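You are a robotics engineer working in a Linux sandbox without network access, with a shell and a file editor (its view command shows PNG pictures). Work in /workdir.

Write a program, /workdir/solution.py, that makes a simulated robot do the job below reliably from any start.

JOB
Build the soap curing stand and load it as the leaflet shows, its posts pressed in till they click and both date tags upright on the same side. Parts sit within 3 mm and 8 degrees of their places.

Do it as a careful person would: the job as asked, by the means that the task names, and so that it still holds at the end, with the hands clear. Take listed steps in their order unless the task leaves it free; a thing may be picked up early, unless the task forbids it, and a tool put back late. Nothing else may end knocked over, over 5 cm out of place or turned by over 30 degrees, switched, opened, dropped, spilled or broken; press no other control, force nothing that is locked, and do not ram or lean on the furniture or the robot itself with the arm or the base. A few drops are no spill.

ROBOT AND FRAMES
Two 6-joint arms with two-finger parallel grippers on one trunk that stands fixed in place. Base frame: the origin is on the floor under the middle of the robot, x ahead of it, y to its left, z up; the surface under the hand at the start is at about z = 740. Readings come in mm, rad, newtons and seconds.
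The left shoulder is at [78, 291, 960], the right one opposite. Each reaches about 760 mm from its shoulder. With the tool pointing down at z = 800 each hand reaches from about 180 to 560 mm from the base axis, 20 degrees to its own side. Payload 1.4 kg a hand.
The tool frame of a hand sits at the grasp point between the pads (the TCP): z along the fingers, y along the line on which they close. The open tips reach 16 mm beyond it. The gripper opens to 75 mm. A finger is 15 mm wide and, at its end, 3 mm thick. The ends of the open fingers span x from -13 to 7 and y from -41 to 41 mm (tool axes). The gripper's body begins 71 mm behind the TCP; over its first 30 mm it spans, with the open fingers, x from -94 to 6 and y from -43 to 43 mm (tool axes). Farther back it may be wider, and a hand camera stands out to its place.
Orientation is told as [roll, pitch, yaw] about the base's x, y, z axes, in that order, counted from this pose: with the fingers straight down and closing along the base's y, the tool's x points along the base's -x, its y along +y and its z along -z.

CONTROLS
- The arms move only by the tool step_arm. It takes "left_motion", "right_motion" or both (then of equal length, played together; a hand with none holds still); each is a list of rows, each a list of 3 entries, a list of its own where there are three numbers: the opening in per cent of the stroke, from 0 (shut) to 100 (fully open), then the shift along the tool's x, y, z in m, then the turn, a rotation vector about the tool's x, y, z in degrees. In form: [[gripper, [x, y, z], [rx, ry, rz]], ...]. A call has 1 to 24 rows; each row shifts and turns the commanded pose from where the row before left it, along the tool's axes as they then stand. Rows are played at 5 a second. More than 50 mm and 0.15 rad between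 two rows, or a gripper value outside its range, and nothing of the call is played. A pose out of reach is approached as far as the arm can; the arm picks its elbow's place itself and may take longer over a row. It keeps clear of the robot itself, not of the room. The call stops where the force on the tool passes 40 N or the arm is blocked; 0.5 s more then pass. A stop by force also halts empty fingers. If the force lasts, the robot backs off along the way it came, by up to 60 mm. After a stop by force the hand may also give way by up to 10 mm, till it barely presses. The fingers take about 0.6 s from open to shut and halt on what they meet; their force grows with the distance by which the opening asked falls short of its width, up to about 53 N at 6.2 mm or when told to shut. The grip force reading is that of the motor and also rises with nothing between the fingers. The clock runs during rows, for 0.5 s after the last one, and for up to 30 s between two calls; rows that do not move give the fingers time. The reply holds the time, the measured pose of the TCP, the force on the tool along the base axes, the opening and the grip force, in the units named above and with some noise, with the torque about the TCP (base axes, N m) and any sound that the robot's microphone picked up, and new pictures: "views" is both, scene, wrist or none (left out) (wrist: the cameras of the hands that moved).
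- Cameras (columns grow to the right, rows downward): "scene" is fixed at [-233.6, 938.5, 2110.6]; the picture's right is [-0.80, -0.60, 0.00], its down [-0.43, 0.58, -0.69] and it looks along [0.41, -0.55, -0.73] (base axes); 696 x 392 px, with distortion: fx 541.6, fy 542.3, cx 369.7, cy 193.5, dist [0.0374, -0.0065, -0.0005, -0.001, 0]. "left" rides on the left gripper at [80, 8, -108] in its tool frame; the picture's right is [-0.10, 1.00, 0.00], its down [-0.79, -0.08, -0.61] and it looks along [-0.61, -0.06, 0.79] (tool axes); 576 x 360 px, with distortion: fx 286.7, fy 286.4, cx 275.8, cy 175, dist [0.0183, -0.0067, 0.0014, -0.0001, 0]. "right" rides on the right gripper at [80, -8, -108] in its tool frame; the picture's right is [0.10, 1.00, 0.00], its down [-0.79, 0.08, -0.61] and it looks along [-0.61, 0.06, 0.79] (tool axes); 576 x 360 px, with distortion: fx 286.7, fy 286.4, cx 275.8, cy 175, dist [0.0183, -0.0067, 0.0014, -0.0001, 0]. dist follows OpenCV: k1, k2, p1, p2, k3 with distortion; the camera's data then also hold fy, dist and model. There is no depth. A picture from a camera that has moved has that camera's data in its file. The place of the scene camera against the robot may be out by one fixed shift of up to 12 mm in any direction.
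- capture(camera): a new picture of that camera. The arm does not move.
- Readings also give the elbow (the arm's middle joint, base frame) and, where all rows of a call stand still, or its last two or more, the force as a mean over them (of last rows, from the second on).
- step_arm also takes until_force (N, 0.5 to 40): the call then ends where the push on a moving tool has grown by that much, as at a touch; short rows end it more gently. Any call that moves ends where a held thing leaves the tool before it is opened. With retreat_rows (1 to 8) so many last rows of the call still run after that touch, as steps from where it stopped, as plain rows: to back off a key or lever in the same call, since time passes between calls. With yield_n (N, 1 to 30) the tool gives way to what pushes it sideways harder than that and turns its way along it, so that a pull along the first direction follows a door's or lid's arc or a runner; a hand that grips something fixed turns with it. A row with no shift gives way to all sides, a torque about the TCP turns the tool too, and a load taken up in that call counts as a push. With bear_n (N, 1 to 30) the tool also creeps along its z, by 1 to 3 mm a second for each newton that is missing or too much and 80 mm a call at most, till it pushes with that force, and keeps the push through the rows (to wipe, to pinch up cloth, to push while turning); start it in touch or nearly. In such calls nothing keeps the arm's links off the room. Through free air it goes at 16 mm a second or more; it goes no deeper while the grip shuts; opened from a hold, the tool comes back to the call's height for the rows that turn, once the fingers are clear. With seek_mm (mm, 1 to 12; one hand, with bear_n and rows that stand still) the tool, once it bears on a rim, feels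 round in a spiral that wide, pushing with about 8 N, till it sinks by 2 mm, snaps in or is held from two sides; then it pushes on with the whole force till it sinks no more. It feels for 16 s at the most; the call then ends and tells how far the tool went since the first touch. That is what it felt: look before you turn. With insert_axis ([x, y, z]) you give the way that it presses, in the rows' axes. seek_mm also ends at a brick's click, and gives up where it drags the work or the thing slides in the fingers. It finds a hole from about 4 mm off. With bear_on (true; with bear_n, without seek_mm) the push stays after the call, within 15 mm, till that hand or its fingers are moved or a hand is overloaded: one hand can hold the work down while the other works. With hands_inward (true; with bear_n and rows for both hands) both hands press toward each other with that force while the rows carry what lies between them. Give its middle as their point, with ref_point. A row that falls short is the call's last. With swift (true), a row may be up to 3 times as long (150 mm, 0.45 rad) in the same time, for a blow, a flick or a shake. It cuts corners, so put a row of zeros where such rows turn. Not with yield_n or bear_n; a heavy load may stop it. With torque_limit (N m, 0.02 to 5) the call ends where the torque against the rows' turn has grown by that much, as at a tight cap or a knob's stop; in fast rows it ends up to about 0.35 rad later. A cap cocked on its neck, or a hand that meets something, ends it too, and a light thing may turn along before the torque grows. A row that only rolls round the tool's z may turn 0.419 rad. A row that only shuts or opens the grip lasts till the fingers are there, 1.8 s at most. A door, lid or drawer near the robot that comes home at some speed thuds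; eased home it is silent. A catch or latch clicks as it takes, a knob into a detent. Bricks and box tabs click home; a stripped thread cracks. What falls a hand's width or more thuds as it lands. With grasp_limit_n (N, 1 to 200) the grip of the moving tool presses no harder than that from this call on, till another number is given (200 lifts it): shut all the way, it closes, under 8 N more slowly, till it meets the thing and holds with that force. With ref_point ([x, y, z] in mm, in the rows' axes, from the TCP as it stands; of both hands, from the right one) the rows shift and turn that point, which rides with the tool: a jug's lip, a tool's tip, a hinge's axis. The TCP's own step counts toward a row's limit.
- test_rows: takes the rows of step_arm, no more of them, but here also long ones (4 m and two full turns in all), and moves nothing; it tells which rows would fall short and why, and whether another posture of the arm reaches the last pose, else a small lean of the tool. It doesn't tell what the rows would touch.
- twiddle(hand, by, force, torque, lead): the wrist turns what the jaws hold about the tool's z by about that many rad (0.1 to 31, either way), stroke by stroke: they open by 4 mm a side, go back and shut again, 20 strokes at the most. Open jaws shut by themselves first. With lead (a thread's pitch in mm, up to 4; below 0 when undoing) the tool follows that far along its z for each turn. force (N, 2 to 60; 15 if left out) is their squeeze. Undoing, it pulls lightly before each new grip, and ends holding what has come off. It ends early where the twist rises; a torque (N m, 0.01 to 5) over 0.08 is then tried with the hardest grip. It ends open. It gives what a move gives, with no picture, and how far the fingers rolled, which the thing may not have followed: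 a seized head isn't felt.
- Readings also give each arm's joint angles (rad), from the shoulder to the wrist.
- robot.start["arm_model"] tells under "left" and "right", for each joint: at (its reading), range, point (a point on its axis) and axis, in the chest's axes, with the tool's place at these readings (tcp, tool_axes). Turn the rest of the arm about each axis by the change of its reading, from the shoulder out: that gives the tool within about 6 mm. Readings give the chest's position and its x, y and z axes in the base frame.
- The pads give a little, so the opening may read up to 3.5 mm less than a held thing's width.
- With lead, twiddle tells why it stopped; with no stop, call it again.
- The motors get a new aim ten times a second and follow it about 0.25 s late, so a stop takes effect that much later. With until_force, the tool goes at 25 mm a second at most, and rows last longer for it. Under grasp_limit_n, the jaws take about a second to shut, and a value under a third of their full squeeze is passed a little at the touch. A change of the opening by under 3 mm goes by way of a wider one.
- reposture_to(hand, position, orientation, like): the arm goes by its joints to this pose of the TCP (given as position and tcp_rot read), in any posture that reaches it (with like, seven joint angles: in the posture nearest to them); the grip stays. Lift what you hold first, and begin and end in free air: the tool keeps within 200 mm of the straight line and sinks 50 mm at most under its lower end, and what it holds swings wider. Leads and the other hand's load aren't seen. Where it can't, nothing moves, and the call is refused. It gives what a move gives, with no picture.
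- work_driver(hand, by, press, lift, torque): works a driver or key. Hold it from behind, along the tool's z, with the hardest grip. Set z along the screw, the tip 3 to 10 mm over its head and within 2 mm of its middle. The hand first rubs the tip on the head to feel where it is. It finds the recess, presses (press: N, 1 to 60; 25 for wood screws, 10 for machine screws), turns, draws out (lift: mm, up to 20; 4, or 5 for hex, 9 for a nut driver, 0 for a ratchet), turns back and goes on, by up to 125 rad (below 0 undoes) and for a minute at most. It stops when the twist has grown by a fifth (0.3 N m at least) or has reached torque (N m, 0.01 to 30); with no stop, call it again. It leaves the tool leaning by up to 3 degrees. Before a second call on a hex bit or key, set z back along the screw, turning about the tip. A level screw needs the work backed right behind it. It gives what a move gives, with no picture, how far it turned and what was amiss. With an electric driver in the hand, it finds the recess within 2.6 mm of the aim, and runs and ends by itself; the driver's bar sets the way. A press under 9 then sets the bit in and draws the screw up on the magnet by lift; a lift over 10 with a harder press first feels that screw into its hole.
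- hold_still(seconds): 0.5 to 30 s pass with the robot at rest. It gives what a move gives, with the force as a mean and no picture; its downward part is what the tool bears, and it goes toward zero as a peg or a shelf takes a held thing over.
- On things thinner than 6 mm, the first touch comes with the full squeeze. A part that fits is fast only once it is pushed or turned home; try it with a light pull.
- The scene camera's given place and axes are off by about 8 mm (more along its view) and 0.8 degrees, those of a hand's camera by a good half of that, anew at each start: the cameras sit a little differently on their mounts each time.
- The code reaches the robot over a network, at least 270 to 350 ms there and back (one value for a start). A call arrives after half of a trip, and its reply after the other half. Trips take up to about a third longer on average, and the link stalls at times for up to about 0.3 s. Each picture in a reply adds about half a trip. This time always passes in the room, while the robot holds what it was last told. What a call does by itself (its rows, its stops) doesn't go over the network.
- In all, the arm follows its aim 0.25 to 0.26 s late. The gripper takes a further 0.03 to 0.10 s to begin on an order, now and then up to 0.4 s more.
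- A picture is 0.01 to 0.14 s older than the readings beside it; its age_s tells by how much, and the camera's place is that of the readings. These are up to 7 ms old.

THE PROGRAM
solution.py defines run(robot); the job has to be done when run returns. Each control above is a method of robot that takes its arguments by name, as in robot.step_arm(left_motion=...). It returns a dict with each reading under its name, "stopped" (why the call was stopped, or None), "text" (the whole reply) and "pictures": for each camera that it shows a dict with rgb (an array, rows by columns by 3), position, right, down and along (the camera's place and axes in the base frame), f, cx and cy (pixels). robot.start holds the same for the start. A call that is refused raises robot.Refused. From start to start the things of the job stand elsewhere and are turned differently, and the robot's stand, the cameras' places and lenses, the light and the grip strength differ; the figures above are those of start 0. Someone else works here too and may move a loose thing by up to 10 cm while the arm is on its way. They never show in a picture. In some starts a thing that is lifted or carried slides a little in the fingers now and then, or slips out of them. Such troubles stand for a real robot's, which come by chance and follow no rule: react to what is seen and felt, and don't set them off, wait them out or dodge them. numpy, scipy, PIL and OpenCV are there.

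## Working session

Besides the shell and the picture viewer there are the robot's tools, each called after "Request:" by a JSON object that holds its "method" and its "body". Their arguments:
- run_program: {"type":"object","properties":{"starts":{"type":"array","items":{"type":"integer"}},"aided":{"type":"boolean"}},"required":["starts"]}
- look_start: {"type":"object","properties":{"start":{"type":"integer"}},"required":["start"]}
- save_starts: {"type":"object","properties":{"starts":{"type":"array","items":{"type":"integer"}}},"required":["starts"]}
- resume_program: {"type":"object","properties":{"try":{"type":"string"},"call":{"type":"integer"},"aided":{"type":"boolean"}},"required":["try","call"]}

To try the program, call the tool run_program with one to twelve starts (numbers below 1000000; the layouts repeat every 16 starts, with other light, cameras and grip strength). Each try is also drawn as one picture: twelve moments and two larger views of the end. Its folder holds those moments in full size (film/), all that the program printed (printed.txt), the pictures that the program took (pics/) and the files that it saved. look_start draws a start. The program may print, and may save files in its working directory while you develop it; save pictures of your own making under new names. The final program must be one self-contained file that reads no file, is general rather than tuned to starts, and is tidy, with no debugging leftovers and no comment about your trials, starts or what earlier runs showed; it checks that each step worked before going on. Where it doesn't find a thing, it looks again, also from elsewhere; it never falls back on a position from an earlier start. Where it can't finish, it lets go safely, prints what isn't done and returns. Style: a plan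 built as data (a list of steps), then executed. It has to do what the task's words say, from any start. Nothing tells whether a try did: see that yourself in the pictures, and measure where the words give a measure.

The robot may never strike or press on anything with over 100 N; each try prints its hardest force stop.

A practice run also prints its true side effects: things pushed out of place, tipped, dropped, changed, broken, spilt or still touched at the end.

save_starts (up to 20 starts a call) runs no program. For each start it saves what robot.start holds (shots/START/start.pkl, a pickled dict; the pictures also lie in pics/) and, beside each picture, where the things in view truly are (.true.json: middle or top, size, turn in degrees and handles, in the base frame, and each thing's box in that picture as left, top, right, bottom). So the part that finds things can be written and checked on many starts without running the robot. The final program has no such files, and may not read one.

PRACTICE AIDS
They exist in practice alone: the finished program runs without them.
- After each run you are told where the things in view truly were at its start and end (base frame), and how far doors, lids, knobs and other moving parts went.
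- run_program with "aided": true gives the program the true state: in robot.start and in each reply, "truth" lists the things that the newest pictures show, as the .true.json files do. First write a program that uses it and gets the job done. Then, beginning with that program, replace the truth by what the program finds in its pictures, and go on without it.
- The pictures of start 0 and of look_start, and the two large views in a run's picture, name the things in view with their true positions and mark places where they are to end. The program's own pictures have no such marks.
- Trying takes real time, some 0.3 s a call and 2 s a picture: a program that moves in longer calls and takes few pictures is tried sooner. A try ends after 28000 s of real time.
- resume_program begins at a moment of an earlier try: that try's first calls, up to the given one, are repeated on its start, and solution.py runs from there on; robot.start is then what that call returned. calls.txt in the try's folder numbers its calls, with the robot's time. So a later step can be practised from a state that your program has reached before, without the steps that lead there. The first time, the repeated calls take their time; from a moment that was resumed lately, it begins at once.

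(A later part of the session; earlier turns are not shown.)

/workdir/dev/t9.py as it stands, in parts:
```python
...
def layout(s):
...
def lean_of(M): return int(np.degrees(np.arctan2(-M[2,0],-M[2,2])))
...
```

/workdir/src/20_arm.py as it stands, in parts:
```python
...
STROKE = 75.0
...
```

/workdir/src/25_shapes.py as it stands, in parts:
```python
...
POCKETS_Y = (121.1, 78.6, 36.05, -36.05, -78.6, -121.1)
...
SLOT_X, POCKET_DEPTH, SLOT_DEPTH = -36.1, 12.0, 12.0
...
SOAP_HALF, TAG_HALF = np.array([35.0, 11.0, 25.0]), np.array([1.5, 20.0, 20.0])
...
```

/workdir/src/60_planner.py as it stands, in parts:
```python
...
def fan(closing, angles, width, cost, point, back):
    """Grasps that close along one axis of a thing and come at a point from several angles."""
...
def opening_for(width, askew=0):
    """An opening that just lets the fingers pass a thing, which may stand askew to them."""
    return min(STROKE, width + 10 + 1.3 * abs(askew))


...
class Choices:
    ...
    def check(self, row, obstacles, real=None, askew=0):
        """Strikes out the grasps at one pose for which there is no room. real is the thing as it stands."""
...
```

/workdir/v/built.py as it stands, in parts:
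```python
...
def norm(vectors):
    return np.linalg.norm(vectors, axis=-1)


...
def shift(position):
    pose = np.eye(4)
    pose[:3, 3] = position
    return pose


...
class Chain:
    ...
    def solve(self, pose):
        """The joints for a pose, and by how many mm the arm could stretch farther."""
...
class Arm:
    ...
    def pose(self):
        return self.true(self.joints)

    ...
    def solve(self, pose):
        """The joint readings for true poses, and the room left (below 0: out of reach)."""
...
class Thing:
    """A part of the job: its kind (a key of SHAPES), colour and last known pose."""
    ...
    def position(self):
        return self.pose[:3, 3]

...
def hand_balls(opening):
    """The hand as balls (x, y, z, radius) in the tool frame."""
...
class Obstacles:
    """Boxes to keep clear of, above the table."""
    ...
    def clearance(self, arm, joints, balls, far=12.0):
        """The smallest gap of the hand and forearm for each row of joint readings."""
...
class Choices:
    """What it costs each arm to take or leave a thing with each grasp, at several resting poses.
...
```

```bash
cd /workdir; cat src/50_room.py src/60_planner.py; cat dev/t9.py dev/t10.py
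```

```text
# ------------------------------------------------------------------------- keeping clear

def hand_balls(opening):
    """The hand as balls (x, y, z, radius) in the tool frame."""
    body = [(x, y, z, 13) for x in np.linspace(-83, -4, 5) for y in (-33, -11, 11, 33) for z in (-76, -96)]
    motor = [(-44, 0, -122, 42), (-44, 0, -160, 42)]
    camera = [(87, 0, -117, 22)] + [(x, 0, -112, 10) for x in (18, 36, 54)]
    fingers = finger_points(opening)
    return np.vstack([np.c_[fingers, np.zeros(len(fingers))], body, motor, camera])


def surface_points(thing, spacing=14):
    """Points over the boxes of a thing, in its own frame."""
    points = []
    for centre, half in thing.shape.boxes:
        grid = np.array(list(itertools.product(*(np.linspace(-1, 1, 2 + int(2 * h / spacing)) for h in half))))
        points.append(centre + half * grid[abs(grid).max(1) == 1])
    return np.vstack(points)


class Obstacles:
    """Boxes to keep clear of, above the table."""

    def __init__(self, things, fixtures=()):
        self.things = things
        boxes = [(thing.pose @ shift(centre), half) for thing in things for centre, half in thing.shape.boxes]
        poses, halves = zip(*(boxes + list(fixtures)))
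        self.poses, self.halves = np.array(poses), np.array(halves, float)
        self.extent = (abs(self.poses[:, :3, :3]) @ self.halves[..., None])[..., 0]

    def gaps(self, points, radii=0.0, far=40.0):
        """How far each ball stays from the nearest box, up to far."""
        gaps = np.full(points.shape[:-1], far)
        radii = np.broadcast_to(radii, gaps.shape)
        cloud, centres = points.reshape(-1, 3), self.poses[:, :3, 3]
        away = np.maximum(cloud.min(0, initial=1e9) - centres, centres - cloud.max(0, initial=-1e9)) - self.extent
        some = away.max(1) < far + radii.max(initial=0)
        for pose, half, extent in zip(self.poses[some], self.halves[some], self.extent[some]):
            near = (abs(points - pose[:3, 3]) - extent).max(-1) < far + radii
            if near.any():
                beyond = abs((points[near] - pose[:3, 3]) @ pose[:3, :3]) - half
                gap = norm(np.maximum(beyond, 0)) + np.minimum(beyond.max(1), 0) - radii[near]
                gaps[near] = np.minimum(gaps[near], gap)
        return gaps

    def clearance(self, arm, joints, balls, far=12.0):
        """The smallest gap of the hand and forearm for each row of joint readings."""
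        tools = arm.true(joints)
        points = balls[:, :3] @ np.swapaxes(tools[:, :3, :3], 1, 2) + tools[:, None, :3, 3]
        links = arm.chain.links(joints + arm.error[:6]) + arm.error[6:9]
        forearm = links[:, 1:2] + (links[:, :1] - links[:, 1:2]) * np.array([[0], [0.25], [0.5]])
        radii = np.r_[balls[:, 3], 45, 45, 45]
        return self.gaps(np.concatenate([points, forearm], 1), radii, far).min(1)


def raised(arm, joints, height, pull):
    """Joints that take the tool up to a height and nearer to the shoulder, as far as they can."""
    pose = arm.chain.forward(joints)
    inward = unit((arm.chain.shoulder - pose[:3, 3]) * (1, 1, 0))
    joints = arm.chain.solve(shift(max(0, height - pose[2, 3]) * Z + pull * inward) @ pose)[0]
    joints = joints + max(0, FOREARM_BEND + 0.45 - joints[2]) * np.array([0, -0.5, 1, -0.5, 0, 0])
    return np.clip(joints, JOINT_LOW + 0.07, JOINT_HIGH - 0.07)


def eased(arm, corners, pace):
    """Joint readings along the corners, in rows that start and end gently, and the way gone."""
    fine = np.vstack([np.linspace(a, b, 30) for a, b in zip(corners, corners[1:])])
    poses = arm.chain.forward(fine)
    turned = np.linalg.norm(np.diff(poses[:, :3, :3], axis=0), axis=(1, 2)) * 215
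    gone = np.r_[0, np.cumsum(np.maximum(norm(np.diff(poses[:, :3, 3], axis=0)), turned))]
    marks = [0.0]
    while marks[-1] < gone[-1] or len(marks) == 1:
        marks.append(min(gone[-1], marks[-1] + min(pace, 12 + marks[-1], 6 + 0.5 * (gone[-1] - marks[-1]))))
    return np.stack([np.interp(marks, gone, column) for column in fine.T], 1), np.array(marks)


def route(arm, goal, obstacles, margin=22):
    """The lowest way to the goal joints that keeps the hand and its load clear of things."""
    balls = hand_balls(max(arm.width, arm.opening))
    if arm.load:
        points = carry(arm.hold, surface_points(arm.load))
        balls = np.vstack([balls, np.c_[points, np.zeros(len(points))]])
    best = None
    for height, pull in ((0, 0), (880, 0), (920, 0), (960, 0), (960, 70), (1010, 0), (1010, 70), (1070, 100)):
        vias = [raised(arm, end, height, pull) for end in (arm.joints, goal)] if height else []
        way, gone = eased(arm, [arm.joints] + vias + [goal], 32 if arm.load else 40)
        gaps = obstacles.clearance(arm, np.vstack([way, (way[1:] + way[:-1]) / 2]), balls, margin + 2.0)
        gone = np.r_[gone, (gone[1:] + gone[:-1]) / 2]
        wanted = np.minimum(gaps[0] + 0.15 * gone, gaps[len(way) - 1] + 0.15 * (gone.max() - gone)) - 2
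        lack = (np.minimum(wanted, margin) - gaps).max()
        if best is None or lack < best[0]:
            best = lack, way[1:], gaps.min() - min(gaps[0], gaps[len(way) - 1], 4)
        if lack <= 0:
            break
    if best[2] < -3:
        raise Trouble("no free way")
    return best[1]


# -------------------------------------------------------------------------------- grasps

Grasp = namedtuple("Grasp", "pose width cost")
Move = namedtuple("Move", "cost thing arm grasp askew target")
BACK_OFF, LIFT = 58.0, 26.0
REGRASP_COST, SWITCH_COST, ASKEW_COST = 3.5, 0.4, 0.09


def fan(closing, angles, width, cost, point, back):
    """Grasps that close along one axis of a thing and come at a point from several angles."""
    for angle in angles:
        approach = carry(turn(closing, angle), X if closing[2] else -Z)
        pose = shift(point - approach * (back(approach) if callable(back) else back))
        pose[:3, :3] = np.c_[np.cross(closing, approach), closing, approach]
        yield Grasp(pose, width, cost)


def soap_skin(approach):
    return max(15, np.min(SOAP_HALF / (abs(approach) + 1e-6)) - 5)


GRASPS = {"soap": [grasp for closing, cost in ((X, 0.7), (Y, 0), (Z, 0.2)) for back, more in ((13, 0), (soap_skin, 0.3))
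                   for grasp in fan(closing, np.arange(0, 180, 7.5), 2 * SOAP_HALF @ closing, cost + more, 0 * Z, back)],
          "tag": [*fan(Y, np.arange(-52.5, 53, 7.5), 40, 0, 12 * Z, 6), *fan(X, np.arange(-45, 46, 7.5), 3, 0.3, 14 * Z, 3)],
          "post": [*fan(Y, np.arange(-52.5, 53, 7.5), 18, 0, 31 * Z, 2),
                   *fan(Y, np.arange(-135, 136, 7.5), 18, 0.5, 20 * Z, 11)],
          "deck": [*fan(Y, np.arange(-30, 46, 7.5), 10, 0, 44 * Z, 5), *fan(X, np.arange(-30, 31, 7.5), 50, 0.4, 44 * Z, 5)]}
GRASPS["deck"] += [Grasp(turn(Z, 180) @ pose, *rest) for pose, *rest in GRASPS["deck"]]
SYMMETRIES = {"soap": [np.eye(4)] + [turn(axis, 180) for axis in (X, Y, Z)], "tag": [np.eye(4), turn(Z, 180)],
              "post": [turn(Z, yaw) for yaw in range(0, 360, 10)], "deck": [np.eye(4)]}
HAND_CORNERS = np.array([(7.5, 0, 16, 0), (-7, 0, 16, 0), (-94, 0, -71, 8), (87, 0, -117, 28)])


def opening_for(width, askew=0):
    """An opening that just lets the fingers pass a thing, which may stand askew to them."""
    return min(STROKE, width + 10 + 1.3 * abs(askew))


def approach_poses(tools):
    """Tool poses of grasps, and on the ways to them and up from them."""
    return np.stack([tools, tools @ shift(-BACK_OFF / 2 * Z), tools @ shift(-BACK_OFF * Z), shift(LIFT * Z) @ tools])


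class Choices:
    """What it costs each arm to take or leave a thing with each grasp, at several resting poses.

    Reach is worked out for all of them at once, the room round the hand only by check.
    """

    def __init__(self, arms, table, kind, poses, grasps=None):
        self.arms, self.kind, self.poses = arms, kind, np.array(poses)
        self.grasps = grasps or GRASPS[kind]
        self.copies = np.array(SYMMETRIES[kind])[:, None] @ np.array([grasp.pose for grasp in self.grasps])
        self.costs = np.full((len(poses), len(arms)) + self.copies.shape[:2], np.inf, np.float32)
        self.checked = set()
        upward = np.einsum("pi,sgij->psgj", self.poses[:, 2, :3], self.copies[:, :, :3, :3])
        row, copy, grasp = np.nonzero((upward[..., 2] < -0.55) & (abs(upward[..., 1]) < 0.5))
        tools = self.poses[row] @ self.copies[copy, grasp]
        corners = HAND_CORNERS[:, :3] @ np.swapaxes(tools[:, :3, :3], 1, 2) + tools[:, None, :3, 3]
        above = (corners[..., 2] - HAND_CORNERS[:, 3] - table.ground(corners)).min(1)
        lean = np.degrees(np.arctan2(-tools[:, 2, 0], -tools[:, 2, 2]))
        cost = np.array([each.cost for each in self.grasps])[grasp] + abs(lean - 18) / 90 + abs(tools[:, 2, 1])
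        for number, arm in enumerate(arms):
            room = arm.solve(tools)[1]
            self.costs[row, number, copy, grasp] = np.where((room > 0) & (above > 2),
                                                            cost + (1 - room / 30).clip(0) ** 2, np.inf)

    def check(self, row, obstacles, real=None, askew=0):
        """Strikes out the grasps at one pose for which there is no room. real is the thing as it stands."""
        self.checked.add(row)
        itself = Obstacles([real or Thing(self.kind, "", self.poses[row])])
        widths = np.array([grasp.width for grasp in self.grasps])
        for (arm, costs), width in itertools.product(zip(self.arms, self.costs[row]), set(widths)):
            some = np.isfinite(costs) & (widths == width)
            if some.any():
                joints, room = arm.solve(approach_poses(self.poses[row] @ self.copies[some]))
                balls = hand_balls(opening_for(width, askew))
                gap = obstacles.clearance(arm, joints.reshape(-1, 6), balls).reshape(room.shape).min(0)
                own = itself.clearance(arm, joints[:3].reshape(-1, 6), balls).reshape(3, -1).min(0)
                costs[some] += np.where((room.min(0) > -1) & (gap > 2) & (own > 2), (1.5 - gap / 6).clip(0), np.inf)

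    def best(self):
        """Rows of poses by columns of arm and grasp, whichever way round the thing is taken."""
        return self.costs.min(2).reshape(len(self.poses), -1)

    def choice(self, row, column):
        """The arm, the grasp, and the symmetry by which it fits the pose."""
        number, grasp = divmod(column, len(self.grasps))
        return self.arms[number], self.grasps[grasp], SYMMETRIES[self.kind][self.costs[row, number, :, grasp].argmin()]


class Planner:
    """Finds how to take one thing to a goal, if need be by setting it down on the way."""

    def __init__(self, arms, table, thing, others):
        self.arms, self.table, self.thing = arms, table, thing
        self.obstacles = Obstacles(others, table.fixtures + table.holders)
        self.askew = np.array([0, -10, 10, -20, 20, -30, 30] if thing.kind == "soap" else [0])
        poses = [moved(thing.pose, np.r_[0, 0, 0, 0, 0, np.radians(yaw)]) for yaw in self.askew]
        self.source = Choices(arms, table, thing.kind, poses)
        self.source.check(0, self.obstacles)

    def resting_poses(self):
        """Poses in which the thing could be set down, on the freest spots of table and mat."""
        table, thing = self.table, self.thing
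        if thing.kind == "deck":
            spots = [thing.position] + [table.origin + (x, y, 0) for x in (-150, -138) for y in (-25, 0, 25)]
            return [level(np.r_[spot[:2], MAT_Z], yaw) for spot in spots for yaw in (0, 180)]
        grid = floor_plan(table.origin[:2] + (TABLE_X[0], -TABLE_Y), (540, 1200), 15, MAT_Z + 14).reshape(-1, 3)
        raised_things = Obstacles(self.obstacles.things, table.holders + table.fixtures[2:])
        free = np.minimum(raised_things.gaps(grid, far=110.0), table.inside(grid, TABLE_X, TABLE_Y) + 10)
        distance = np.min([norm((grid - arm.chain.shoulder)[:, :2]) for arm in self.arms], 0)
        free[(abs(table.inside(grid, MAT_X, MAT_Y)) < 42) | (distance > 620) | (free < 40) | (grid[:, 0] < 270)] = 0
        free[table.inside(grid, TABLE_X, TABLE_Y) < 70] = 0
        poses = []
        while free.max() > 0 and len(poses) < 1300:
            spot = grid[free.argmax()]
            free[norm(grid - spot) < 50] = 0
            for stance, height, yaws in STANCES[thing.kind][thing.kind != "soap":]:
                poses += [level(np.r_[spot[:2], table.ground(spot) + height], yaw) @ stance
                          for yaw in range(0, 180 if thing.kind == "soap" else 360, 15)]
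        return poses

    def check_stop(self, stops, row):
        """Strikes out a resting pose, or grasps at it, if other things are too near."""
        points = carry(stops.poses[row], surface_points(self.thing))
        points[:, 2] = np.maximum(points[:, 2], MAT_Z + 8)
        if self.obstacles.gaps(points).min() < 9:
            stops.costs[row] = np.inf
        stops.check(row, self.obstacles)

    def move_to(self, goal, active, direct):
        """The first move of the cheapest way to the goal pose, or None."""
        end = Choices(self.arms, self.table, self.thing.kind, [goal])
        end.check(0, self.obstacles)
        stops = Choices(self.arms, self.table, self.thing.kind, [goal] + ([] if direct else self.resting_poses()))
        stops.costs[0], stops.checked = end.costs[0], {0}
        tall = (stops.poses[:, 2, 3] > MAT_Z + 27) * (self.thing.kind == "soap") * 0.7
        switch = np.repeat([SWITCH_COST * (arm is not active) for arm in self.arms], len(stops.grasps))
        costs = stops.best()
        while True:
            rest = np.r_[0, np.full(len(costs) - 1, np.inf)]
            for _ in range(0 if direct else 3):
                by_grasp = (costs + rest[:, None]).min(0)
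                rest[1:] = (REGRASP_COST + tall + (costs + by_grasp).min(1))[1:]
            by_grasp = (costs + rest[:, None]).min(0)
            totals = self.source.best() + by_grasp + switch + ASKEW_COST * abs(self.askew)[:, None]
            first, column = np.unravel_index(totals.argmin(), totals.shape)
            if not np.isfinite(totals.min()):
                return None
            if first not in self.source.checked:
                self.source.check(first, self.obstacles, self.thing, self.askew[first])
                continue
            rows = [(costs[:, column] + rest).argmin()]
            while rows[-1] and len(rows) < 5:
                rows.append((costs[:, (costs[rows[-1]] + by_grasp).argmin()] + rest).argmin())
            if stops.checked.issuperset(rows):
                arm, grasp, taken = self.source.choice(first, column)
                grasp = grasp._replace(pose=taken @ grasp.pose)
                target = stops.poses[rows[0]] @ stops.choice(rows[0], column)[2] @ inverse(taken)
                return Move(totals.min(), self.thing, arm, grasp, self.askew[first], target), len(rows)
            for row in set(rows) - stops.checked:
                self.check_stop(stops, row)
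                costs[row] = stops.costs[row].min(1).ravel()
from lib import *
cv2.setNumThreads(1)
import json
def layout(s):
    st=pickle.load(open('/workdir/shots/%d/start.pkl'%s,'rb'));A=arms_of(st);A=[A['right'],A['left']];TT,b=truth_things(s)
    from tr import things
    tr={t['name']:t for t in things(s)}
    T=[Thing(k,c,level(np.r_[tr[n]['centre'][:2],746],tr[n]['yaw']+90)) for k,c,n in (('base','brown','curing stand base'),('deck','wood','upper deck'))]
    if os.path.exists('/workdir/v/things%d.pkl'%s):
        class U(pickle.Unpickler):
            def find_class(s,m,n): return Table if n=='Table' else super().find_class(m,n)
        tab0,L=U(open('/workdir/v/things%d.pkl'%s,'rb')).load();ly=tab0.leaflet[0][1,3]-tab0.origin[1]
        for t in TT:
            if t.kind=='soap':
                M=min((M for k,c,M in L if c==t.colour),key=lambda M:norm(M[:3,3]-t.position)).copy();M[:3,3]=t.position;t.pose=M
    else: ly=0
    seq=[0*X,0*X,ly*Y]
    g=globals();import lib;old=lib.best_shift;lib.best_shift=lambda *a:seq.pop(0)
    tab=Table([],Thing('base','',shift(b)));lib.best_shift=old
    tab.holders=[(shift((b[0]-188,b[1]+307,753)),np.array([20,112,7.]))]+[(shift(np.r_[t.position[:2],754]),np.array([13,19,8.])) for t in TT if t.kind=='tag']
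    return A,tab,T,TT
def steps(T):
    B,D=T
    yield [('soap',c,B.pose@shift((0,y,43))) for c,y in zip(['charcoal','clay']*3,POCKETS_Y)]
    yield [('tag','blue',B.pose@shift((SLOT_X,0,38)))]
    H=sorted((B.pose@shift((x,y,59)) for x,y in HOLES.values()),key=lambda M:-M[0,3])
    yield [('post','wood',M) for M in H]
    yield [('deck','wood',B.pose@shift(100*Z))]
    yield [('soap',c,D.pose@shift((0,y,33))) for c,y in zip(['rose','honey']*3,POCKETS_Y)]
    yield [('tag','orange',D.pose@shift((SLOT_X,0,28)))]
def lean_of(M): return int(np.degrees(np.arctan2(-M[2,0],-M[2,2])))
if __name__=='__main__':
  for s in map(int,sys.argv[1:]):
    A,tab,T,TT=layout(s);ALL=T+TT;t0=time.process_time();act=A[0];n=0;out=[];done=[]
    for seats in steps(T):
        while seats:
            loose=[t for t in ALL if t not in done and any((t.kind,t.colour)==q[:2] for q in seats)]
            PL={id(t):Planner(A,tab,t,[x for x in ALL if x is not t]) for t in loose}
            C={(id(t),i):PL[id(t)].move_to(q[2],act,True) for t in loose for i,q in enumerate(seats) if (t.kind,t.colour)==q[:2]}
            def c(t,i): m=C[id(t),i];return m[0].cost if m else 8+norm(t.position-seats[i][2][:3,3])/300
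            pairs=[]
            for col in {q[1] for q in seats}:
                I=[i for i,q in enumerate(seats) if q[1]==col]
                pairs+=min((list(zip(p,I)) for p in itertools.permutations([t for t in loose if t.colour==col],len(I))),key=lambda P:sum(c(*x) for x in P))
            for t,i in sorted(pairs,key=lambda x:c(*x)):
                m=C[id(t),i] if c(t,i)<3.5 else PL[id(t)].move_to(seats[i][2],act,False)
                if m: break
            else:
                out.append('\n   STUCK %s\n'%[(t.name,t.position) for t,i in pairs]);done+=[t for t,i in pairs]
                for t,i in pairs: t.pose=seats[i][2]
                break
            m,h=m;n+=1;act=m.arm
            if h>1 or m.cost>2.6 or m.askew: out.append('[%s %s%s w%d l%d>%d a%d h%d c%.1f]'%(t.name[:6],m.arm.name[0],t.position[:2].astype(int),m.grasp.width,lean_of(t.pose@m.grasp.pose),lean_of(m.target@m.grasp.pose),m.askew,h,m.cost))
            t.pose=m.target
            if h==1: done.append(t);seats.pop(i)
            if n>60: break
    print(s,'moves',n,'cpu %.0f'%(time.process_time()-t0),' '.join(out))
from t9 import *
def why(A,tab,t,O,pose,real=None):
    C=Choices(A,tab,t.kind,[pose]);c=C.costs[0];out=[]
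    for a,s,g in zip(*np.nonzero(np.isfinite(c))):
        M=pose@C.copies[s,g];arm=A[a];j,room=arm.solve(approach_poses(M));w=C.grasps[g].width;balls=hand_balls(opening_for(w))
        gs=sorted([(round(Obstacles([o]).clearance(arm,j,balls).min(),1),o.name) for o in O]+[(round(Obstacles([],[f]).clearance(arm,j,balls).min(),1),'fix%d'%k) for k,f in enumerate(tab.fixtures+tab.holders)])
        own=Obstacles([Thing(t.kind,'',pose)]).clearance(arm,j[:3],balls).min()
        out.append('  %s w%d lean%d g%d room%s own%.1f %s'%(arm.name[0],w,lean_of(M),g,room.astype(int),own,[(float(a),b) for a,b in gs[:2] if a<6]))
    print(t.name,pose[:3,3],len(out));print('\n'.join(out[:8]))
for s,name,pos in ((1,'charcoal soap',(737,-332)),(2,'charcoal soap',(683,-514)),(9,'clay soap',(687,-484)),(1,'deck',(446,-22))):
    A,tab,T,TT=layout(s);t=min((x for x in T+TT if x.name==name),key=lambda x:norm(x.position[:2]-pos));O=[x for x in T+TT if x is not t]
    print(s,t.pose[:3,:3].round(2).tolist());why(A,tab,t,O,t.pose)
    if name=='deck': why(A,tab,t,O,T[0].pose@shift(100*Z))
```

```bash
cd /workdir; cat dev/spy.py dev/lib.py dev/e5.py dev/t5.py tr.py mk.sh
```

```text
import pickle, time, os, traceback
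np.set_printoptions(precision=1, suppress=True, linewidth=200)
cv2.setNumThreads(1)
LOG = open("log.txt", "w") if os.path.basename(os.path.dirname(os.getcwd())) == "runs" else None


def say(*a):
    print(*a, file=LOG, flush=True)


def packed(r):
    r = dict(r); r["pictures"] = {h: {**p, "rgb": cv2.imencode(".png", np.asarray(p["rgb"], np.uint8))[1]} for h, p in r.get("pictures", {}).items()}
    return r


class Spy:
    def __init__(s, robot):
        s.r = robot; s.start = robot.start; s.Refused = robot.Refused; s.n = 0; s.t0 = time.time(); s.truth = None
        s.f = open("log.pkl", "wb"); pickle.dump(packed(s.start), s.f)

    def __getattr__(s, name):
        def call(**k):
            r = getattr(s.r, name)(**k); s.n += 1; pickle.dump((name, k, packed(r)), s.f); s.f.flush()
            if r.get("truth"): s.truth = r["truth"]
            if name != "capture":
                h = "left" if "left_motion" in k else "right"
                say("   #%d t%.0f/%.0f/%.0f %s n%d" % (s.n, r["time_s"], time.time() - s.t0, time.process_time(), h[0], len(k.get(h + "_motion", []))),
                    " ".join("%s=%s" % (a[:5], b) for a, b in k.items() if "motion" not in a),
                    np.array(r[h + "_position"]), "F", np.array(r[h + "_contact_force"]), "w", r[h + "_gripper_width"], r[h + "_finger_force"], (r["stopped"] or "")[:110], r.get("heard") or "")
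            else: say("   #%d picture %s" % (s.n, k["camera"]))
            return r
        return call
import sys,pickle,glob,time,os;sys.path.insert(0,'/workdir/dev')
exec(compile(''.join(open(f).read() for f in sorted(glob.glob('/workdir/src/*.py'))),'/workdir/v/built.py','exec'))
open('/workdir/v/built.py','w').write(''.join(open(f).read() for f in sorted(glob.glob('/workdir/src/*.py'))))
np.set_printoptions(precision=2,suppress=True,linewidth=190)
from sheet import sheet
def arms_of(st):
    class R: start=st
    return {h:Arm(R,h,k) for h,k in (('left',1),('right',-1))}
def overlay(p,things,k=2,im=None,others=()):
    if im is None: im=cv2.resize(p.rgb,None,fx=k,fy=k,interpolation=cv2.INTER_CUBIC)
    for t in things:
        pts=visible_edges(p,t,t.pose,others)[0]
        for u in p.project(pts): cv2.circle(im,tuple(int(v) for v in np.round((u+.5)*k-.5)),1 if k>2 else 0,(0,255,255),-1)
    return im
def handline(p,im,k=2):
    m=cv2.resize(p.hand,None,fx=k,fy=k);cs,_=cv2.findContours(m,cv2.RETR_LIST,cv2.CHAIN_APPROX_NONE);cv2.drawContours(im,cs,-1,(255,0,255),1);return im
def unpack(r):
    r['pictures']={h:{**p,'rgb':cv2.imdecode(p['rgb'],1)} for h,p in r['pictures'].items()};return r
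def readlog(d):
    f=open(d+'/log.pkl','rb');st=unpack(pickle.load(f));L=[]
    while True:
        try: n,k,r=pickle.load(f)
        except Exception: return st,L
        L.append((n,k,unpack(r)))
def survey_of(s):
    d='/workdir/runs/007_start%d'%s;st,L=readlog(d);A=arms_of(st);E,T=pickle.load(open(d+'/cal.pkl','rb'))
    A['right'].error,A['left'].error=E;P=[]
    for n,k,r in L:
        if n=='capture': P.append(Picture(r['pictures'][k['camera']],A[k['camera']]))
        else:
            for a in A.values(): a.note(r)
    return A,P,[Thing('base','brown',T[0]),Thing('deck','wood',T[1])],st
sys.path.insert(0,'/workdir')
def truth_things(s):
    from tr import things
    os.chdir('/workdir');out=[]
    for t in things(s%16):
        n=t['name'].split()
        if n[-1]=='soap':
            M=level(t['centre'],t['yaw']-90)
            if t['tilt']==90: M=M@turn(X,90)
            x=Thing('soap',n[1],M);x.tilt=t['tilt'];out.append(x)
        if n[-1]=='tag': x=Thing('tag',n[0],level(t['centre'],0));x.tilt=0;out.append(x)
    b=[x for x in out if x.colour=='orange'][0].position+(188,260,0)
    for y in (229,281,333,385): x=Thing('post','wood',level((b[0]-188,b[1]+y,802),0));x.tilt=0;out.append(x)
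    return out,b
def detail(p,t,pose=None,others=(),k=5,size=300):
    pose=t.pose if pose is None else pose
    pts,nr,kd=visible_edges(p,t,pose,others);c=p.project(pose[:3,3]);o=c-size/2/k
    im=cv2.warpAffine(p.rgb,np.array([[k,0,-o[0]*k],[0,k,-o[1]*k]],float),(size,size),flags=cv2.INTER_CUBIC)
    if len(pts):
        ac=unit((nr@p.pose[:3,:3])[:,:2]);px=p.project(pts);off,cl=match_edges(p,t,px,ac,kd,2)
        for u,a,f,w in zip(px,ac,off,cl):
            g=w*np.exp(-.5*(f/.6)**2);cv2.circle(im,tuple(np.round((u-o)*k).astype(int).tolist()),1,(0,255,255) if g>.5 else (255,0,0) if w<.5 else (255,255,0),-1)
    return im

VIEWS=((-200,120,990,-10,0,0),(-120,230,930,-75,10,0),(-190,40,920,-15,35,10),(-110,-60,950,65,0,0),(-150,150,925,-20,-15,-12),(-230,100,940,-40,25,-15),
       (-200,400,1000,0,0,0),(-60,250,1000,45,0,0),(-60,430,980,-45,5,0),(-170,200,1000,70,0,0))
def run(robot):
    R=Spy(robot);A=[Arm(R,'right',-1),Arm(R,'left',1)]
    O=Obstacles([],[(shift((500,0,740)),(800,1200,6)),(shift((0,0,450)),(155,600,455))])
    def go(a,M): a.play(route(a,a.solve(M)[0],O))
    def park(a): a.opening=0;go(a,hand_pose((230,a.side*470,1020),a.side*30))
    try:
        park(A[1]);a=A[0];a.opening=0;go(a,hand_pose((300,-150,1010)));p=a.look();trays=spot_trays(p);say([(x.position,heading(x.pose[:3,0])) for x in trays])
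        S=[sighting(p,x,f) for x,f in zip(trays,sight_trays(p,trays))];calibrate(A,trays,S);P=[p]
        for a in A:
            for x,y,z,yaw,lean,roll in VIEWS:
                at=np.array([trays[0].position[0]+x,trays[0].position[1]+a.side*y,z]);home=np.array([330,a.side*200,940])
                for k in np.linspace(0,1,11):
                    M=hand_pose(at+(home-at)*k,a.side*yaw,lean,a.side*roll)
                    if a.solve(M)[1]>3: break
                else: say('skip');continue
                go(a,M);p=a.look();P.append(p);F=sight_trays(p,trays);say(k,[(round(share(f),2),f.samples) for f in F])
                S+=[sighting(p,x,f) for x,f in zip(trays,F) if share(f)>.6 and f.support>90];calibrate(A,trays,S)
            a.fingertip=find_fingertip([p for p in P if p.arm is a]);m=calibrate(A,trays,S);park(a)
        for p in P: p.update()
        say(m,[face_slot(x,P) for x in trays],[(x.position,heading(x.pose[:3,0])) for x in trays])
        pickle.dump(([a.error for a in A],[x.pose for x in trays]),open('cal.pkl','wb'))
        print('max misfit',m.max().round(1),[(x.position[:2],round(heading(x.pose[:3,0]),1)) for x in trays])
    except Exception: say(traceback.format_exc());print(traceback.format_exc()[-300:])
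from lib import *
cv2.setNumThreads(1)
def err(x,t):
    d=x.position-t.position
    if x.kind=='post': return d,np.degrees(np.arccos(abs(x.pose[2,2]))),0
    k=1 if x.kind=='soap' and t.tilt!=90 else 0
    return d,(heading(x.pose[:3,k])-heading(t.pose[:3,k])+90)%180-90,np.degrees(np.arccos(abs(x.pose[2,:3]).max()))-t.tilt%90
for s in map(int,sys.argv[1:]):
    A,P,T,st=survey_of(s);TT,b=truth_things(s);t0=time.process_time()
    tab=Table(P,T[0]);print('==',s,'table',(tab.origin-b)[:2],'leaflet',tab.leaflet[0][1,3]-b[1],round(time.process_time()-t0,1),end=' ')
    S=Search(P,tab,tab.origin,700);print(round(time.process_time()-t0,1));O=list(T);ps,bar=S.find_posts(O);O+=ps;tab.holders.append(bar);F=[(refit(P,x,spread(1,.3),(3,2),O),x) for x in ps];print('  posts',[np.round(x.position-min((t.position for t in TT if t.kind=='post'),key=lambda q:norm(q-x.position)),1).tolist() for x in ps])
    for kind,c,n in (('soap','honey',3),('soap','rose',3),('soap','clay',3),('soap','charcoal',3),('tag','blue',1),('tag','orange',1)):
        f=S.find(kind,c,n,O,slice(None if kind=='soap' else 1));O+=[x for _,x in f];F+=f
        if len(f)<n: print('  MISSING',c,kind,[t.position for t in TT if t.colour==c and all(norm(t.position-x.position)>20 for _,x in f)])
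    sh=[]
    for f0,x in F:
        f=refit(P,x,spread((5,5,3),(5,5,8)),(4,3,2,2),O);x.pose=f.pose
        t=min((t for t in TT if t.colour==x.colour),key=lambda t:norm(t.position-x.position));d,a,ti=err(x,t);sh.append(round(share(f),2))
        if norm(d)>6 or (abs((a+45)%90-45)>4) or abs(ti)>4 or share(f)<.36: print('  %-14s'%x.name,t.position,'err',d,'%.1f %.1f'%(a,ti),'share %.2f %.2f n%d'%(share(f0),share(f),f.samples))
    print('  cpu',round(time.process_time()-t0,1),'shares',min(sh),np.median(sh))
    pickle.dump((tab,[(x.kind,x.colour,x.pose) for x in O]),open('v/things%d.pkl'%s,'wb'))
import json,sys
def things(s):
    out={}
    for c in ['scene','left','right']:
        for t in json.load(open(f'shots/{s}/pics/000_{c}.true.json'))['things']:
            out[(t['name'],tuple(t['centre']))]=t
    return list(out.values())
if __name__=='__main__':
    for s in range(16):
        print('--',s)
        T=things(s)
        for t in sorted(T,key=lambda t:t['name']):
            print('  ',t['name'].replace('fresh ','').replace(' soap',''),[int(x) for x in t['centre']],int(t['yaw']),t['tilt'] or '',end=';')
        print()
(sed '/^if __name__/,$d' dev/kin.py; cat dev/head.py $@) > solution.py
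```

View /workdir/start0/pics/000_scene.png

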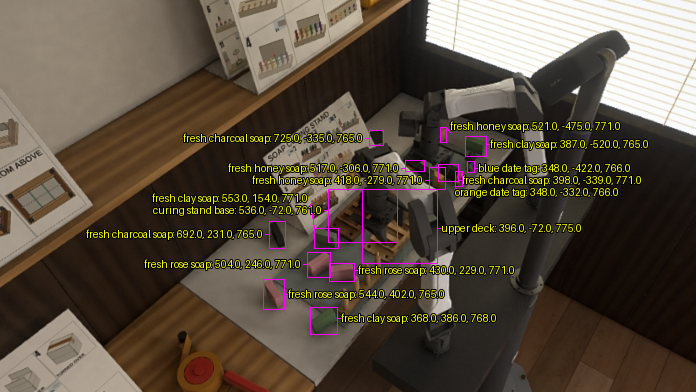

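```bash
cd /workdir; cat dev/e4.py; ls shots | tr '\n' ' '; cat runs/007_start2/log.txt | head -30; ls runs
```

```text
def run(robot):
    R=Spy(robot);E=pickle.load(open('/workdir/v/err.pkl','rb'));s=int(os.getcwd().split('start')[-1])
    A={h:Arm(R,h,k) for h,k in (('left',1),('right',-1))}
    for h in A: A[h].error=E[s,h]
    def via(a,M):
        q0=a.joints;q1=a.solve(M)[0];n=int(abs(q1-q0).max()/.07)+1
        a.play([q0+(q1-q0)*(k+1)/n for k in range(n)])
    def up(M,z=940):
        M=M.copy();M[2,3]=z;return M
    def settle(a,M):
        for k in range(4):
            a.slide(M,5);d=difference(M,a.pose);say('  settle',M[:3,:3]@d[:3],np.degrees(d[3:]))
            if norm(d[:3])<.5 and norm(d[3:])<.005: break
    def look(a,tag): say('LOOK',tag,R.n+1);R.capture(camera=a.name)
    def pick(a,M,op,sq,tag):
        say('PICK',tag);a.opening=op;via(a,up(M));settle(a,shift(55*Z)@M);look(a,'pre');settle(a,M);look(a,'open');a.grip(0,sq);a.play([None]*2);look(a,'shut');say('  moved',difference(M,a.pose)[:3])
        a.slide(shift(30*Z)@a.pose,5);a.slide(up(M));look(a,'held')
    def hover(a,M,h):
        via(a,up(M));a.slide(shift((h+10)*Z)@M);settle(a,shift(h*Z)@M);look(a,'hover')
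    def where(a,M): d=difference(M,a.pose);say('  at',M[:3,:3]@d[:3],np.degrees(d[3:]))
    def down(a): return (a.read[:3,:3].T@(a.read[:3,:3]@a.pose[:3,:3].T@-Z)).tolist()
    def leave(a,op):
        a.grip(op);a.slide(shift(40*Z)@a.pose,8);look(a,'left');a.slide(up(a.pose))
    l,r=A['left'],A['right'];bx,by=486,-122
    try:
        l.opening=0;via(l,hand_pose((280,430,1000)))
        pick(r,hand_pose((386,-357,783),0,15),50,15,'charcoal')
        M=hand_pose((bx,by-78.6,746+18.5+37),0,15);hover(r,M,20)
        for z in (14,8,3,0,-3,-6):
            r.slide(shift(z*Z)@M,3);where(r,M)
        leave(r,32)
        pick(r,hand_pose((488,-340,783),23,15),50,15,'clay')
        M=hand_pose((bx,by-36.05,746+18.5+37),0,15);hover(r,shift([1,2.5,0])@M,20)
        r.slide(shift([1,2.5,-2])@M,3,until_force=4);where(r,M);look(r,'touch')
        r.play([None],bear_n=8,seek_mm=5,insert_axis=down(r));where(r,M);look(r,'sought')
        leave(r,32)
        say('TAG');r.opening=0;via(r,hand_pose((360,-420,940),-90,0));r.slide(hand_pose((370,-440,850),-115,0,0));look(r,'back');r.slide(hand_pose((360,-420,940),-90,0))
        pick(r,hand_pose((298,-472,785),0,25),60,15,'blue')
        M=hand_pose((bx-36.1,by,746+20+39),0,25);hover(r,M,18)
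        r.slide(shift(-2*Z)@M,3,until_force=3);where(r,M);look(r,'touch')
        r.play([None],bear_n=6,seek_mm=4,insert_axis=down(r));where(r,M);look(r,'sought')
        leave(r,46)
        via(r,hand_pose((280,-430,1000)))
        for a,py,hx,hy,lean in ((l,385,34,162.1,25),(l,333,-34,162.1,15),(r,229,34,-162.1,30),(r,281,-34,-162.1,30)):
            if a is r and py==229: l.opening=0;via(l,hand_pose((230,520,1000),40))
            P=np.array([bx-188,by+py,836.]);H=np.array([bx+hx,by+hy,746+18-13+88.])
            M=hand_pose(P,heading(P-a.chain.shoulder)*.3,lean);pick(a,M,40,40,'post')
            M=hand_pose(H,heading(H-a.chain.shoulder),lean);hover(a,M,20)
            a.slide(shift(-2*Z)@M,3,until_force=5);where(a,M);look(a,'touch')
            if py in (385,229):
                a.play([None],bear_n=20,seek_mm=5,insert_axis=down(a));where(a,M)
            else:
                for f in (6,10,15,20):
                    a.play([None]*5,bear_n=f,insert_axis=down(a)) if 0 else a.slide(shift(-4*Z)@a.pose,2);where(a,M)
            look(a,'pressed');leave(a,35)
        pick(r,hand_pose((bx-140,by,795),0,20),30,50,'deck')
        M=hand_pose((bx,by,795+99),0,20);via(r,up(hand_pose((bx-140,by,795),0,20),950));via(r,up(M,950));settle(r,shift(25*Z)@M);look(r,'hover')
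        r.slide(shift(-6*Z)@M,3,until_force=6);where(r,M);look(r,'touch')
        r.play([None],bear_n=10,seek_mm=5,insert_axis=down(r));where(r,M)
        r.grip(25);r.slide(shift(40*Z)@r.pose,8);look(r,'left');r.opening=0;r.slide(hand_pose((350,-122,950),0,20));look(r,'end')
    except Exception: say(traceback.format_exc())
    finally: R.save()
0 1 10 11 12 13 14 15 2 3 4 5 6 7 8 9    #1 t4/4/0 l n14  [ 227.3  469.2 1019.8] F [1.9 1.8 1.6] w 0.0 37.2  
   #2 t7/8/0 r n12  [ 299.2 -149.7 1011.5] F [-1.5 -0.7 -0.6] w 0.0 34.8  
   #3 picture right
[(array([ 532. , -218.8,  748.8]), np.float64(-4.928319537335152)), (array([ 392.2, -206.5,  747.2]), np.float64(-5.021693079386715))]
   #4 t11/15/1 r n8  [ 333.2 -361.2  989.9] F [2.5 0.2 1.2] w 0.0 34.8  
   #5 picture right
0.0 [(np.float64(0.94), 227), (np.float64(0.89), 372)]
   #6 t14/20/1 r n11  [ 419.5 -458.6  932.9] F [-3.9  1.  -0.8] w 0.0 34.3  
   #7 picture right
0.0 [(np.float64(0.95), 167), (np.float64(0.89), 200)]
   #8 t18/26/2 r n11  [ 344.9 -258.1  927.9] F [ 2.8 -0.9  1.2] w 0.0 34.1  
   #9 picture right
0.0 [(np.float64(0.92), 387), (np.float64(0.87), 203)]
   #10 t23/32/2 r n15  [ 428.9 -166.1  953.1] F [-4.5 -1.3 -1.9] w 0.0 34.4  
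   #11 picture right
0.0 [(np.float64(0.95), 206), (np.float64(0.83), 281)]
   #12 t27/38/2 r n14  [ 360.6 -303.1  928.9] F [0.7 0.4 0.7] w 0.0 34.3  
   #13 picture right
0.4 [(np.float64(0.96), 142), (np.float64(0.93), 334)]
   #14 t30/42/2 r n8  [ 307.8 -329.   942.9] F [1.9 0.7 0.7] w 0.0 35.0  
   #15 picture right
0.0 [(np.float64(0.94), 326), (np.float64(0.92), 326)]
   #16 t34/49/3 r n9  [ 335.5 -546.9  984.8] F [-3.9  3.3 -2.8] w 0.0 34.7  
   #17 picture right
0.2 [(np.float64(0.94), 370), (np.float64(0.89), 248)]
   #18 t37/54/3 r n9  [ 438.8 -397.4  981.4] F [-3.6  1.7 -1.8] w 0.0 35.0  
   #19 picture right
0.30000000000000004 [(np.float64(0.95), 198), (np.float64(0.72), 37)]
   #20 t42/60/3 r n15  [ 433.3 -524.3  967.6] F [-2.1  1.8  0.4] w 0.0 34.7  
   #21 picture right
002_start3
003_start0
004_start7
005_start0
005_start11
005_start14
005_start7
006_start7
007_start12
007_start13
007_start14
007_start15
007_start2
007_start3
007_start5
007_start6
007_start8
007_start9
```

```bash
cd /workdir; python - <<'E'
import re
p='src/60_planner.py';s=open(p).read()
s=s.replace('''          "tag": [*fan(Y, np.arange(-52.5, 53, 7.5), 40, 0, 12 * Z, 6), *fan(X, np.arange(-45, 46, 7.5), 3, 0.3, 14 * Z, 3)],''',
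'''          "tag": [*fan(Y, np.arange(-52.5, 53, 7.5), 40, 0, 12 * Z, 6), *fan(Y, np.arange(-52.5, 53, 7.5), 40, 0.4, 14 * Z, 9)],''')
s=s.replace('fan(Y, np.arange(-30, 46, 7.5), 10, 0, 44 * Z, 5)','fan(Y, np.arange(-52.5, 53, 7.5), 10, 0, 44 * Z, 5)')
s=s.replace('''def approach_poses(tools):''','''def release_for(width):
    """An opening that just frees a thing."""
    return min(STROKE, width + (4 if width == 2 * TAG_HALF[1] else 8))


def approach_poses(tools):''')
s=s.replace('''    def check(self, row, obstacles, real=None, askew=0):
        """Strikes out the grasps at one pose for which there is no room. real is the thing as it stands."""''',
'''    def check(self, row, obstacles, real=None, askew=0, leaving=False):
        """Strikes out the grasps at one pose for which there is no room. real is the thing as it stands."""''')
s=s.replace('''                balls = hand_balls(opening_for(width, askew))
''','''                balls = hand_balls(release_for(width) if leaving else opening_for(width, askew))
''')
s=s.replace('''(room.min(0) > -1) & (gap > 2) & (own > 2), (1.5 - gap / 6).clip(0), np.inf)''','''(room.min(0) > -3) & (gap > (-4 if leaving and self.kind == "tag" else 2)) & (own > 1.5),
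                                        (1.5 - gap / 6).clip(0), np.inf)''')
s=s.replace("end.check(0, self.obstacles)","end.check(0, self.obstacles, leaving=True)")
open(p,'w').write(s)
E
(timeout 560 python dev/t9.py 0 1 2 3 4 5 6 7 > v/o1.txt 2>&1 &  timeout 560 python dev/t9.py 8 9 10 11 12 13 14 15 > v/o2.txt 2>&1; wait); cat v/o1.txt v/o2.txt
```

```text
0 moves 19 cpu 21 [clay s l[368 386] w22 l22>22 a-10 h1 c1.6] [charco r[ 725 -335] w22 l52>52 a-10 h1 c3.4]
1 moves 20 cpu 16 [clay s r[ 621 -434] w22 l45>45 a20 h1 c3.0] [charco r[ 737 -332] w70 l45>45 a0 h1 c6.1] [honey  r[ 613 -253] w70 l52>52 a0 h2 c8.4]
2 moves 22 cpu 24 [charco r[ 683 -514] w70 l45>45 a-20 h1 c5.3] [clay s l[641  50] w70 l44>-45 a0 h2 c7.7] [clay s r[ 628 -638] w70 l44>-45 a0 h2 c6.6] [rose s l[623 177] w70 l45>-37 a0 h2 c6.2]
3 moves 20 cpu 18 [blue t r[ 348 -422] w40 l29>29 a0 h1 c3.4] [deck r[ 420 -119] w50 l-7>-7 a0 h2 c5.6] [rose s l[575 434] w22 l37>37 a20 h1 c3.3] [orange r[ 348 -332] w40 l29>29 a0 h1 c3.9]
4 moves 21 cpu 13 [charco l[718 162] w70 l52>52 a0 h2 c7.9] [blue t r[ 398 -472] w40 l14>14 a0 h1 c2.6] [honey  r[ 635 -477] w22 l52>52 a-10 h1 c2.7] [rose s l[588 332] w70 l22>22 a0 h2 c5.9]
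5 moves 20 cpu 22 [clay s l[474 300] w22 l52>52 a-10 h1 c3.0] [rose s l[630 329] w70 l42>-45 a0 h2 c6.3]
6 moves 19 cpu 29 [clay s r[445 171] w22 l30>30 a10 h1 c2.1] [blue t r[ 298 -522] w40 l7>7 a0 h1 c2.7] [rose s l[641 149] w70 l36>37 a0 h1 c2.7] [rose s r[585  99] w70 l43>-45 a0 h1 c5.5]
7 moves 20 cpu 28 [blue t r[ 298 -472] w40 l7>7 a0 h1 c2.7] [rose s l[565 146] w22 l22>22 a0 h2 c4.0]
8 moves 23 cpu 16 [clay s l[613 188] w22 l38>37 a0 h2 c4.8] [charco r[ 484 -586] w50 l14>15 a0 h3 c10.8] [charco r[ 464 -632] w70 l-37>52 a0 h2 c6.3] [rose s l[703 198] w70 l50>52 a0 h2 c6.5]
9 moves 20 cpu 17 [clay s r[592 152] w22 l52>52 a20 h1 c4.2] [charco r[ 400 -538] w50 l-36>52 a10 h2 c9.1] 
   STUCK [('clay soap', array([ 687., -484.,  751.]))]
 [deck r[436 -94] w50 l0>0 a0 h2 c5.6] [rose s l[603 241] w22 l45>45 a-20 h1 c3.2] [orange r[ 398 -332] w40 l37>37 a0 h1 c2.8]
10 moves 20 cpu 16 [clay s l[475 343] w22 l30>30 a-10 h1 c2.8] [blue t r[ 398 -372] w40 l37>37 a0 h1 c2.8] [honey  r[ 661 -427] w22 l52>52 a30 h1 c4.3] [rose s l[625 214] w70 l45>45 a0 h2 c6.6]
11 moves 18 cpu 25 [blue t r[ 298 -372] w40 l7>7 a0 h1 c2.6] 
   STUCK [('orange tag', array([ 298., -282.,  766.]))]

12 moves 24 cpu 18 [clay s l[422 333] w22 l53>52 a-20 h1 c4.3] [clay s r[ 665 -439] w70 l36>37 a0 h2 c6.1] [charco l[498 308] w22 l14>15 a0 h2 c4.7] [rose s l[544  85] w22 l52>52 a10 h1 c2.7] [honey  r[ 624 -639] w50 l43>-45 a-20 h3 c14.2] [honey  r[ 524 -502] w22 l45>-45 a0 h2 c4.9] [rose s l[568 332] w22 l14>15 a0 h2 c4.6]
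13 moves 20 cpu 28 [charco l[545 389] w50 l14>15 a0 h2 c7.5] [charco l[484 258] w70 l-37>52 a0 h1 c3.0] [blue t r[ 298 -422] w40 l7>7 a0 h1 c2.6] [honey  r[ 671 -340] w22 l52>52 a-30 h1 c5.0]
14 moves 18 cpu 26 [honey  r[ 367 -491] w70 l43>-45 a0 h1 c3.5] [honey  r[ 665 -306] w22 l52>52 a20 h1 c3.8] 
   STUCK [('orange tag', array([ 298., -282.,  766.]))]

15 moves 20 cpu 23 [clay s l[591 204] w22 l52>52 a-30 h1 c4.7] 
   STUCK [('charcoal soap', array([ 702., -618.,  765.]))]
 [deck r[ 397 -243] w50 l14>14 a0 h2 c4.4] [rose s l[466 242] w50 l37>-52 a0 h2 c8.2]
```

```bash
cd /workdir; cat > dev/t10.py <<'E'
from t9 import *
def why(A,tab,t,O,pose,leaving=False):
    C=Choices(A,tab,t.kind,[pose]);c=C.costs[0];out=[]
    for a,s,g in zip(*np.nonzero(np.isfinite(c))):
        M=pose@C.copies[s,g];arm=A[a];j,room=arm.solve(approach_poses(M));w=C.grasps[g].width;balls=hand_balls(release_for(w) if leaving else opening_for(w))
        gs=sorted([(round(Obstacles([o]).clearance(arm,j,balls).min(),1),o.name) for o in O]+[(round(Obstacles([],[f]).clearance(arm,j,balls).min(),1),'fix%d'%k) for k,f in enumerate(tab.fixtures+tab.holders)])
        own=Obstacles([Thing(t.kind,'',pose)]).clearance(arm,j[:3],balls).min()
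        out.append('  %s w%d lean%d g%d room%s own%.1f %s'%(arm.name[0],w,lean_of(M),g,room.astype(int),own,[(float(a),b) for a,b in gs[:2] if a<6]))
    print(t.name,pose[:3,3],len(out));print('\n'.join(out[:14]))
if __name__=='__main__':
  for s,name,pos in ((11,'orange tag',(298,-282)),(15,'charcoal soap',(702,-618)),(9,'clay soap',(687,-484))):
    A,tab,T,TT=layout(s);t=min((x for x in T+TT if x.name==name),key=lambda x:norm(x.position[:2]-pos));O=[x for x in T+TT if x is not t]
    print(s,t.pose[:3,:3].round(2).tolist());why(A,tab,t,O,t.pose)
    if 'tag' in name:
        T[1].pose=T[0].pose@shift(100*Z);O=T+[Thing('soap','rose',T[1].pose@shift((0,y,33))) for y in POCKETS_Y]
        why(A,tab,t,O,T[1].pose@shift((SLOT_X,0,28)),True)
E
timeout 100 python dev/t10.py
```

```text
11 [[1.0, 0.0, 0.0], [0.0, 1.0, 0.0], [0.0, 0.0, 1.0]]
orange tag [ 298. -282.  766.] 24
  r w40 lean37 g2 room[ 8  6  8 15] own5.0 [(-58.2, 'fix6')]
  r w40 lean29 g3 room[27 27 30 35] own5.0 [(-35.7, 'fix6')]
  r w40 lean22 g4 room[47 49 53 54] own5.2 [(-17.5, 'fix6')]
  r w40 lean14 g5 room[67 70 75 74] own5.8 [(-2.3, 'fix6')]
  r w40 lean7 g6 room[88 92 98 94] own6.7 []
  r w40 lean0 g7 room[108 114 109 113] own7.5 []
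  r w40 lean-7 g8 room[123 106  88 108] own6.6 []
  r w40 lean-14 g9 room[100  83  67  87] own5.7 []
  r w40 lean-22 g10 room[78 61 44 65] own5.2 [(0.4, 'honey soap')]
  r w40 lean-29 g11 room[55 39 22 44] own5.0 [(-9.6, 'honey soap')]
  r w40 lean-37 g12 room[33 16 -1 24] own5.0 [(-9.7, 'honey soap')]
  r w40 lean-45 g13 room[ 11  -6 -26   3] own5.0 [(-9.8, 'honey soap')]
  r w40 lean37 g17 room[ 8  7 10 16] own5.0 [(-54.0, 'fix6')]
  r w40 lean29 g18 room[28 28 32 36] own5.2 [(-31.8, 'fix6')]
orange tag [449.9 -22.  874. ] 26
  r w40 lean52 g0 room[135 130 126 135] own2.7 [(-0.5, 'rose soap'), (-0.4, 'rose soap')]
  r w40 lean45 g1 room[140 144 142 130] own2.0 [(-0.5, 'rose soap'), (-0.4, 'rose soap')]
  r w40 lean37 g2 room[114 116 115 103] own2.0 [(-0.5, 'rose soap'), (-0.5, 'rose soap')]
  r w40 lean29 g3 room[88 87 84 77] own2.0 [(-2.0, 'rose soap'), (-1.9, 'rose soap')]
  r w40 lean22 g4 room[62 59 54 51] own2.6 [(-2.0, 'rose soap'), (-1.9, 'rose soap')]
  r w40 lean14 g5 room[36 31 23 26] own3.7 [(-2.0, 'rose soap'), (-1.9, 'rose soap')]
  r w40 lean7 g6 room[ 12   4 -29   2] own5.0 [(-2.0, 'rose soap'), (-1.9, 'rose soap')]
  r w40 lean52 g15 room[134 130 125 134] own2.0 [(-0.5, 'rose soap'), (-0.4, 'rose soap')]
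  r w40 lean45 g16 room[140 144 142 129] own2.0 [(-0.5, 'rose soap'), (-0.4, 'rose soap')]
  r w40 lean37 g17 room[114 115 114 102] own2.0 [(-0.5, 'rose soap'), (-0.4, 'rose soap')]
  r w40 lean29 g18 room[87 86 83 76] own2.5 [(-0.5, 'rose soap'), (-0.4, 'rose soap')]
  r w40 lean22 g19 room[61 57 52 50] own3.4 [(-0.5, 'rose soap'), (-0.4, 'rose soap')]
  r w40 lean14 g20 room[35 29 22 25] own4.4 [(-0.9, 'rose soap'), (-0.9, 'rose soap')]
  r w40 lean7 g21 room[ 10   0 -31  -1] own5.4 [(-1.8, 'rose soap'), (-1.8, 'rose soap')]
15 [[-0.12, -0.99, -0.02], [0.99, -0.12, -0.0], [0.0, -0.02, 1.0]]
charcoal soap [ 702. -618.  765.] 0

9 [[-0.21, 0.01, 0.98], [0.98, -0.0, 0.21], [0.01, 1.0, -0.01]]
clay soap [ 687. -484.  751.] 2
  r w70 lean44 g6 room[ 5 20 35  4] own2.5 [(-10.3, 'honey soap')]
  r w70 lean44 g30 room[ 6 21 36  5] own2.5 [(-9.5, 'honey soap')]
```

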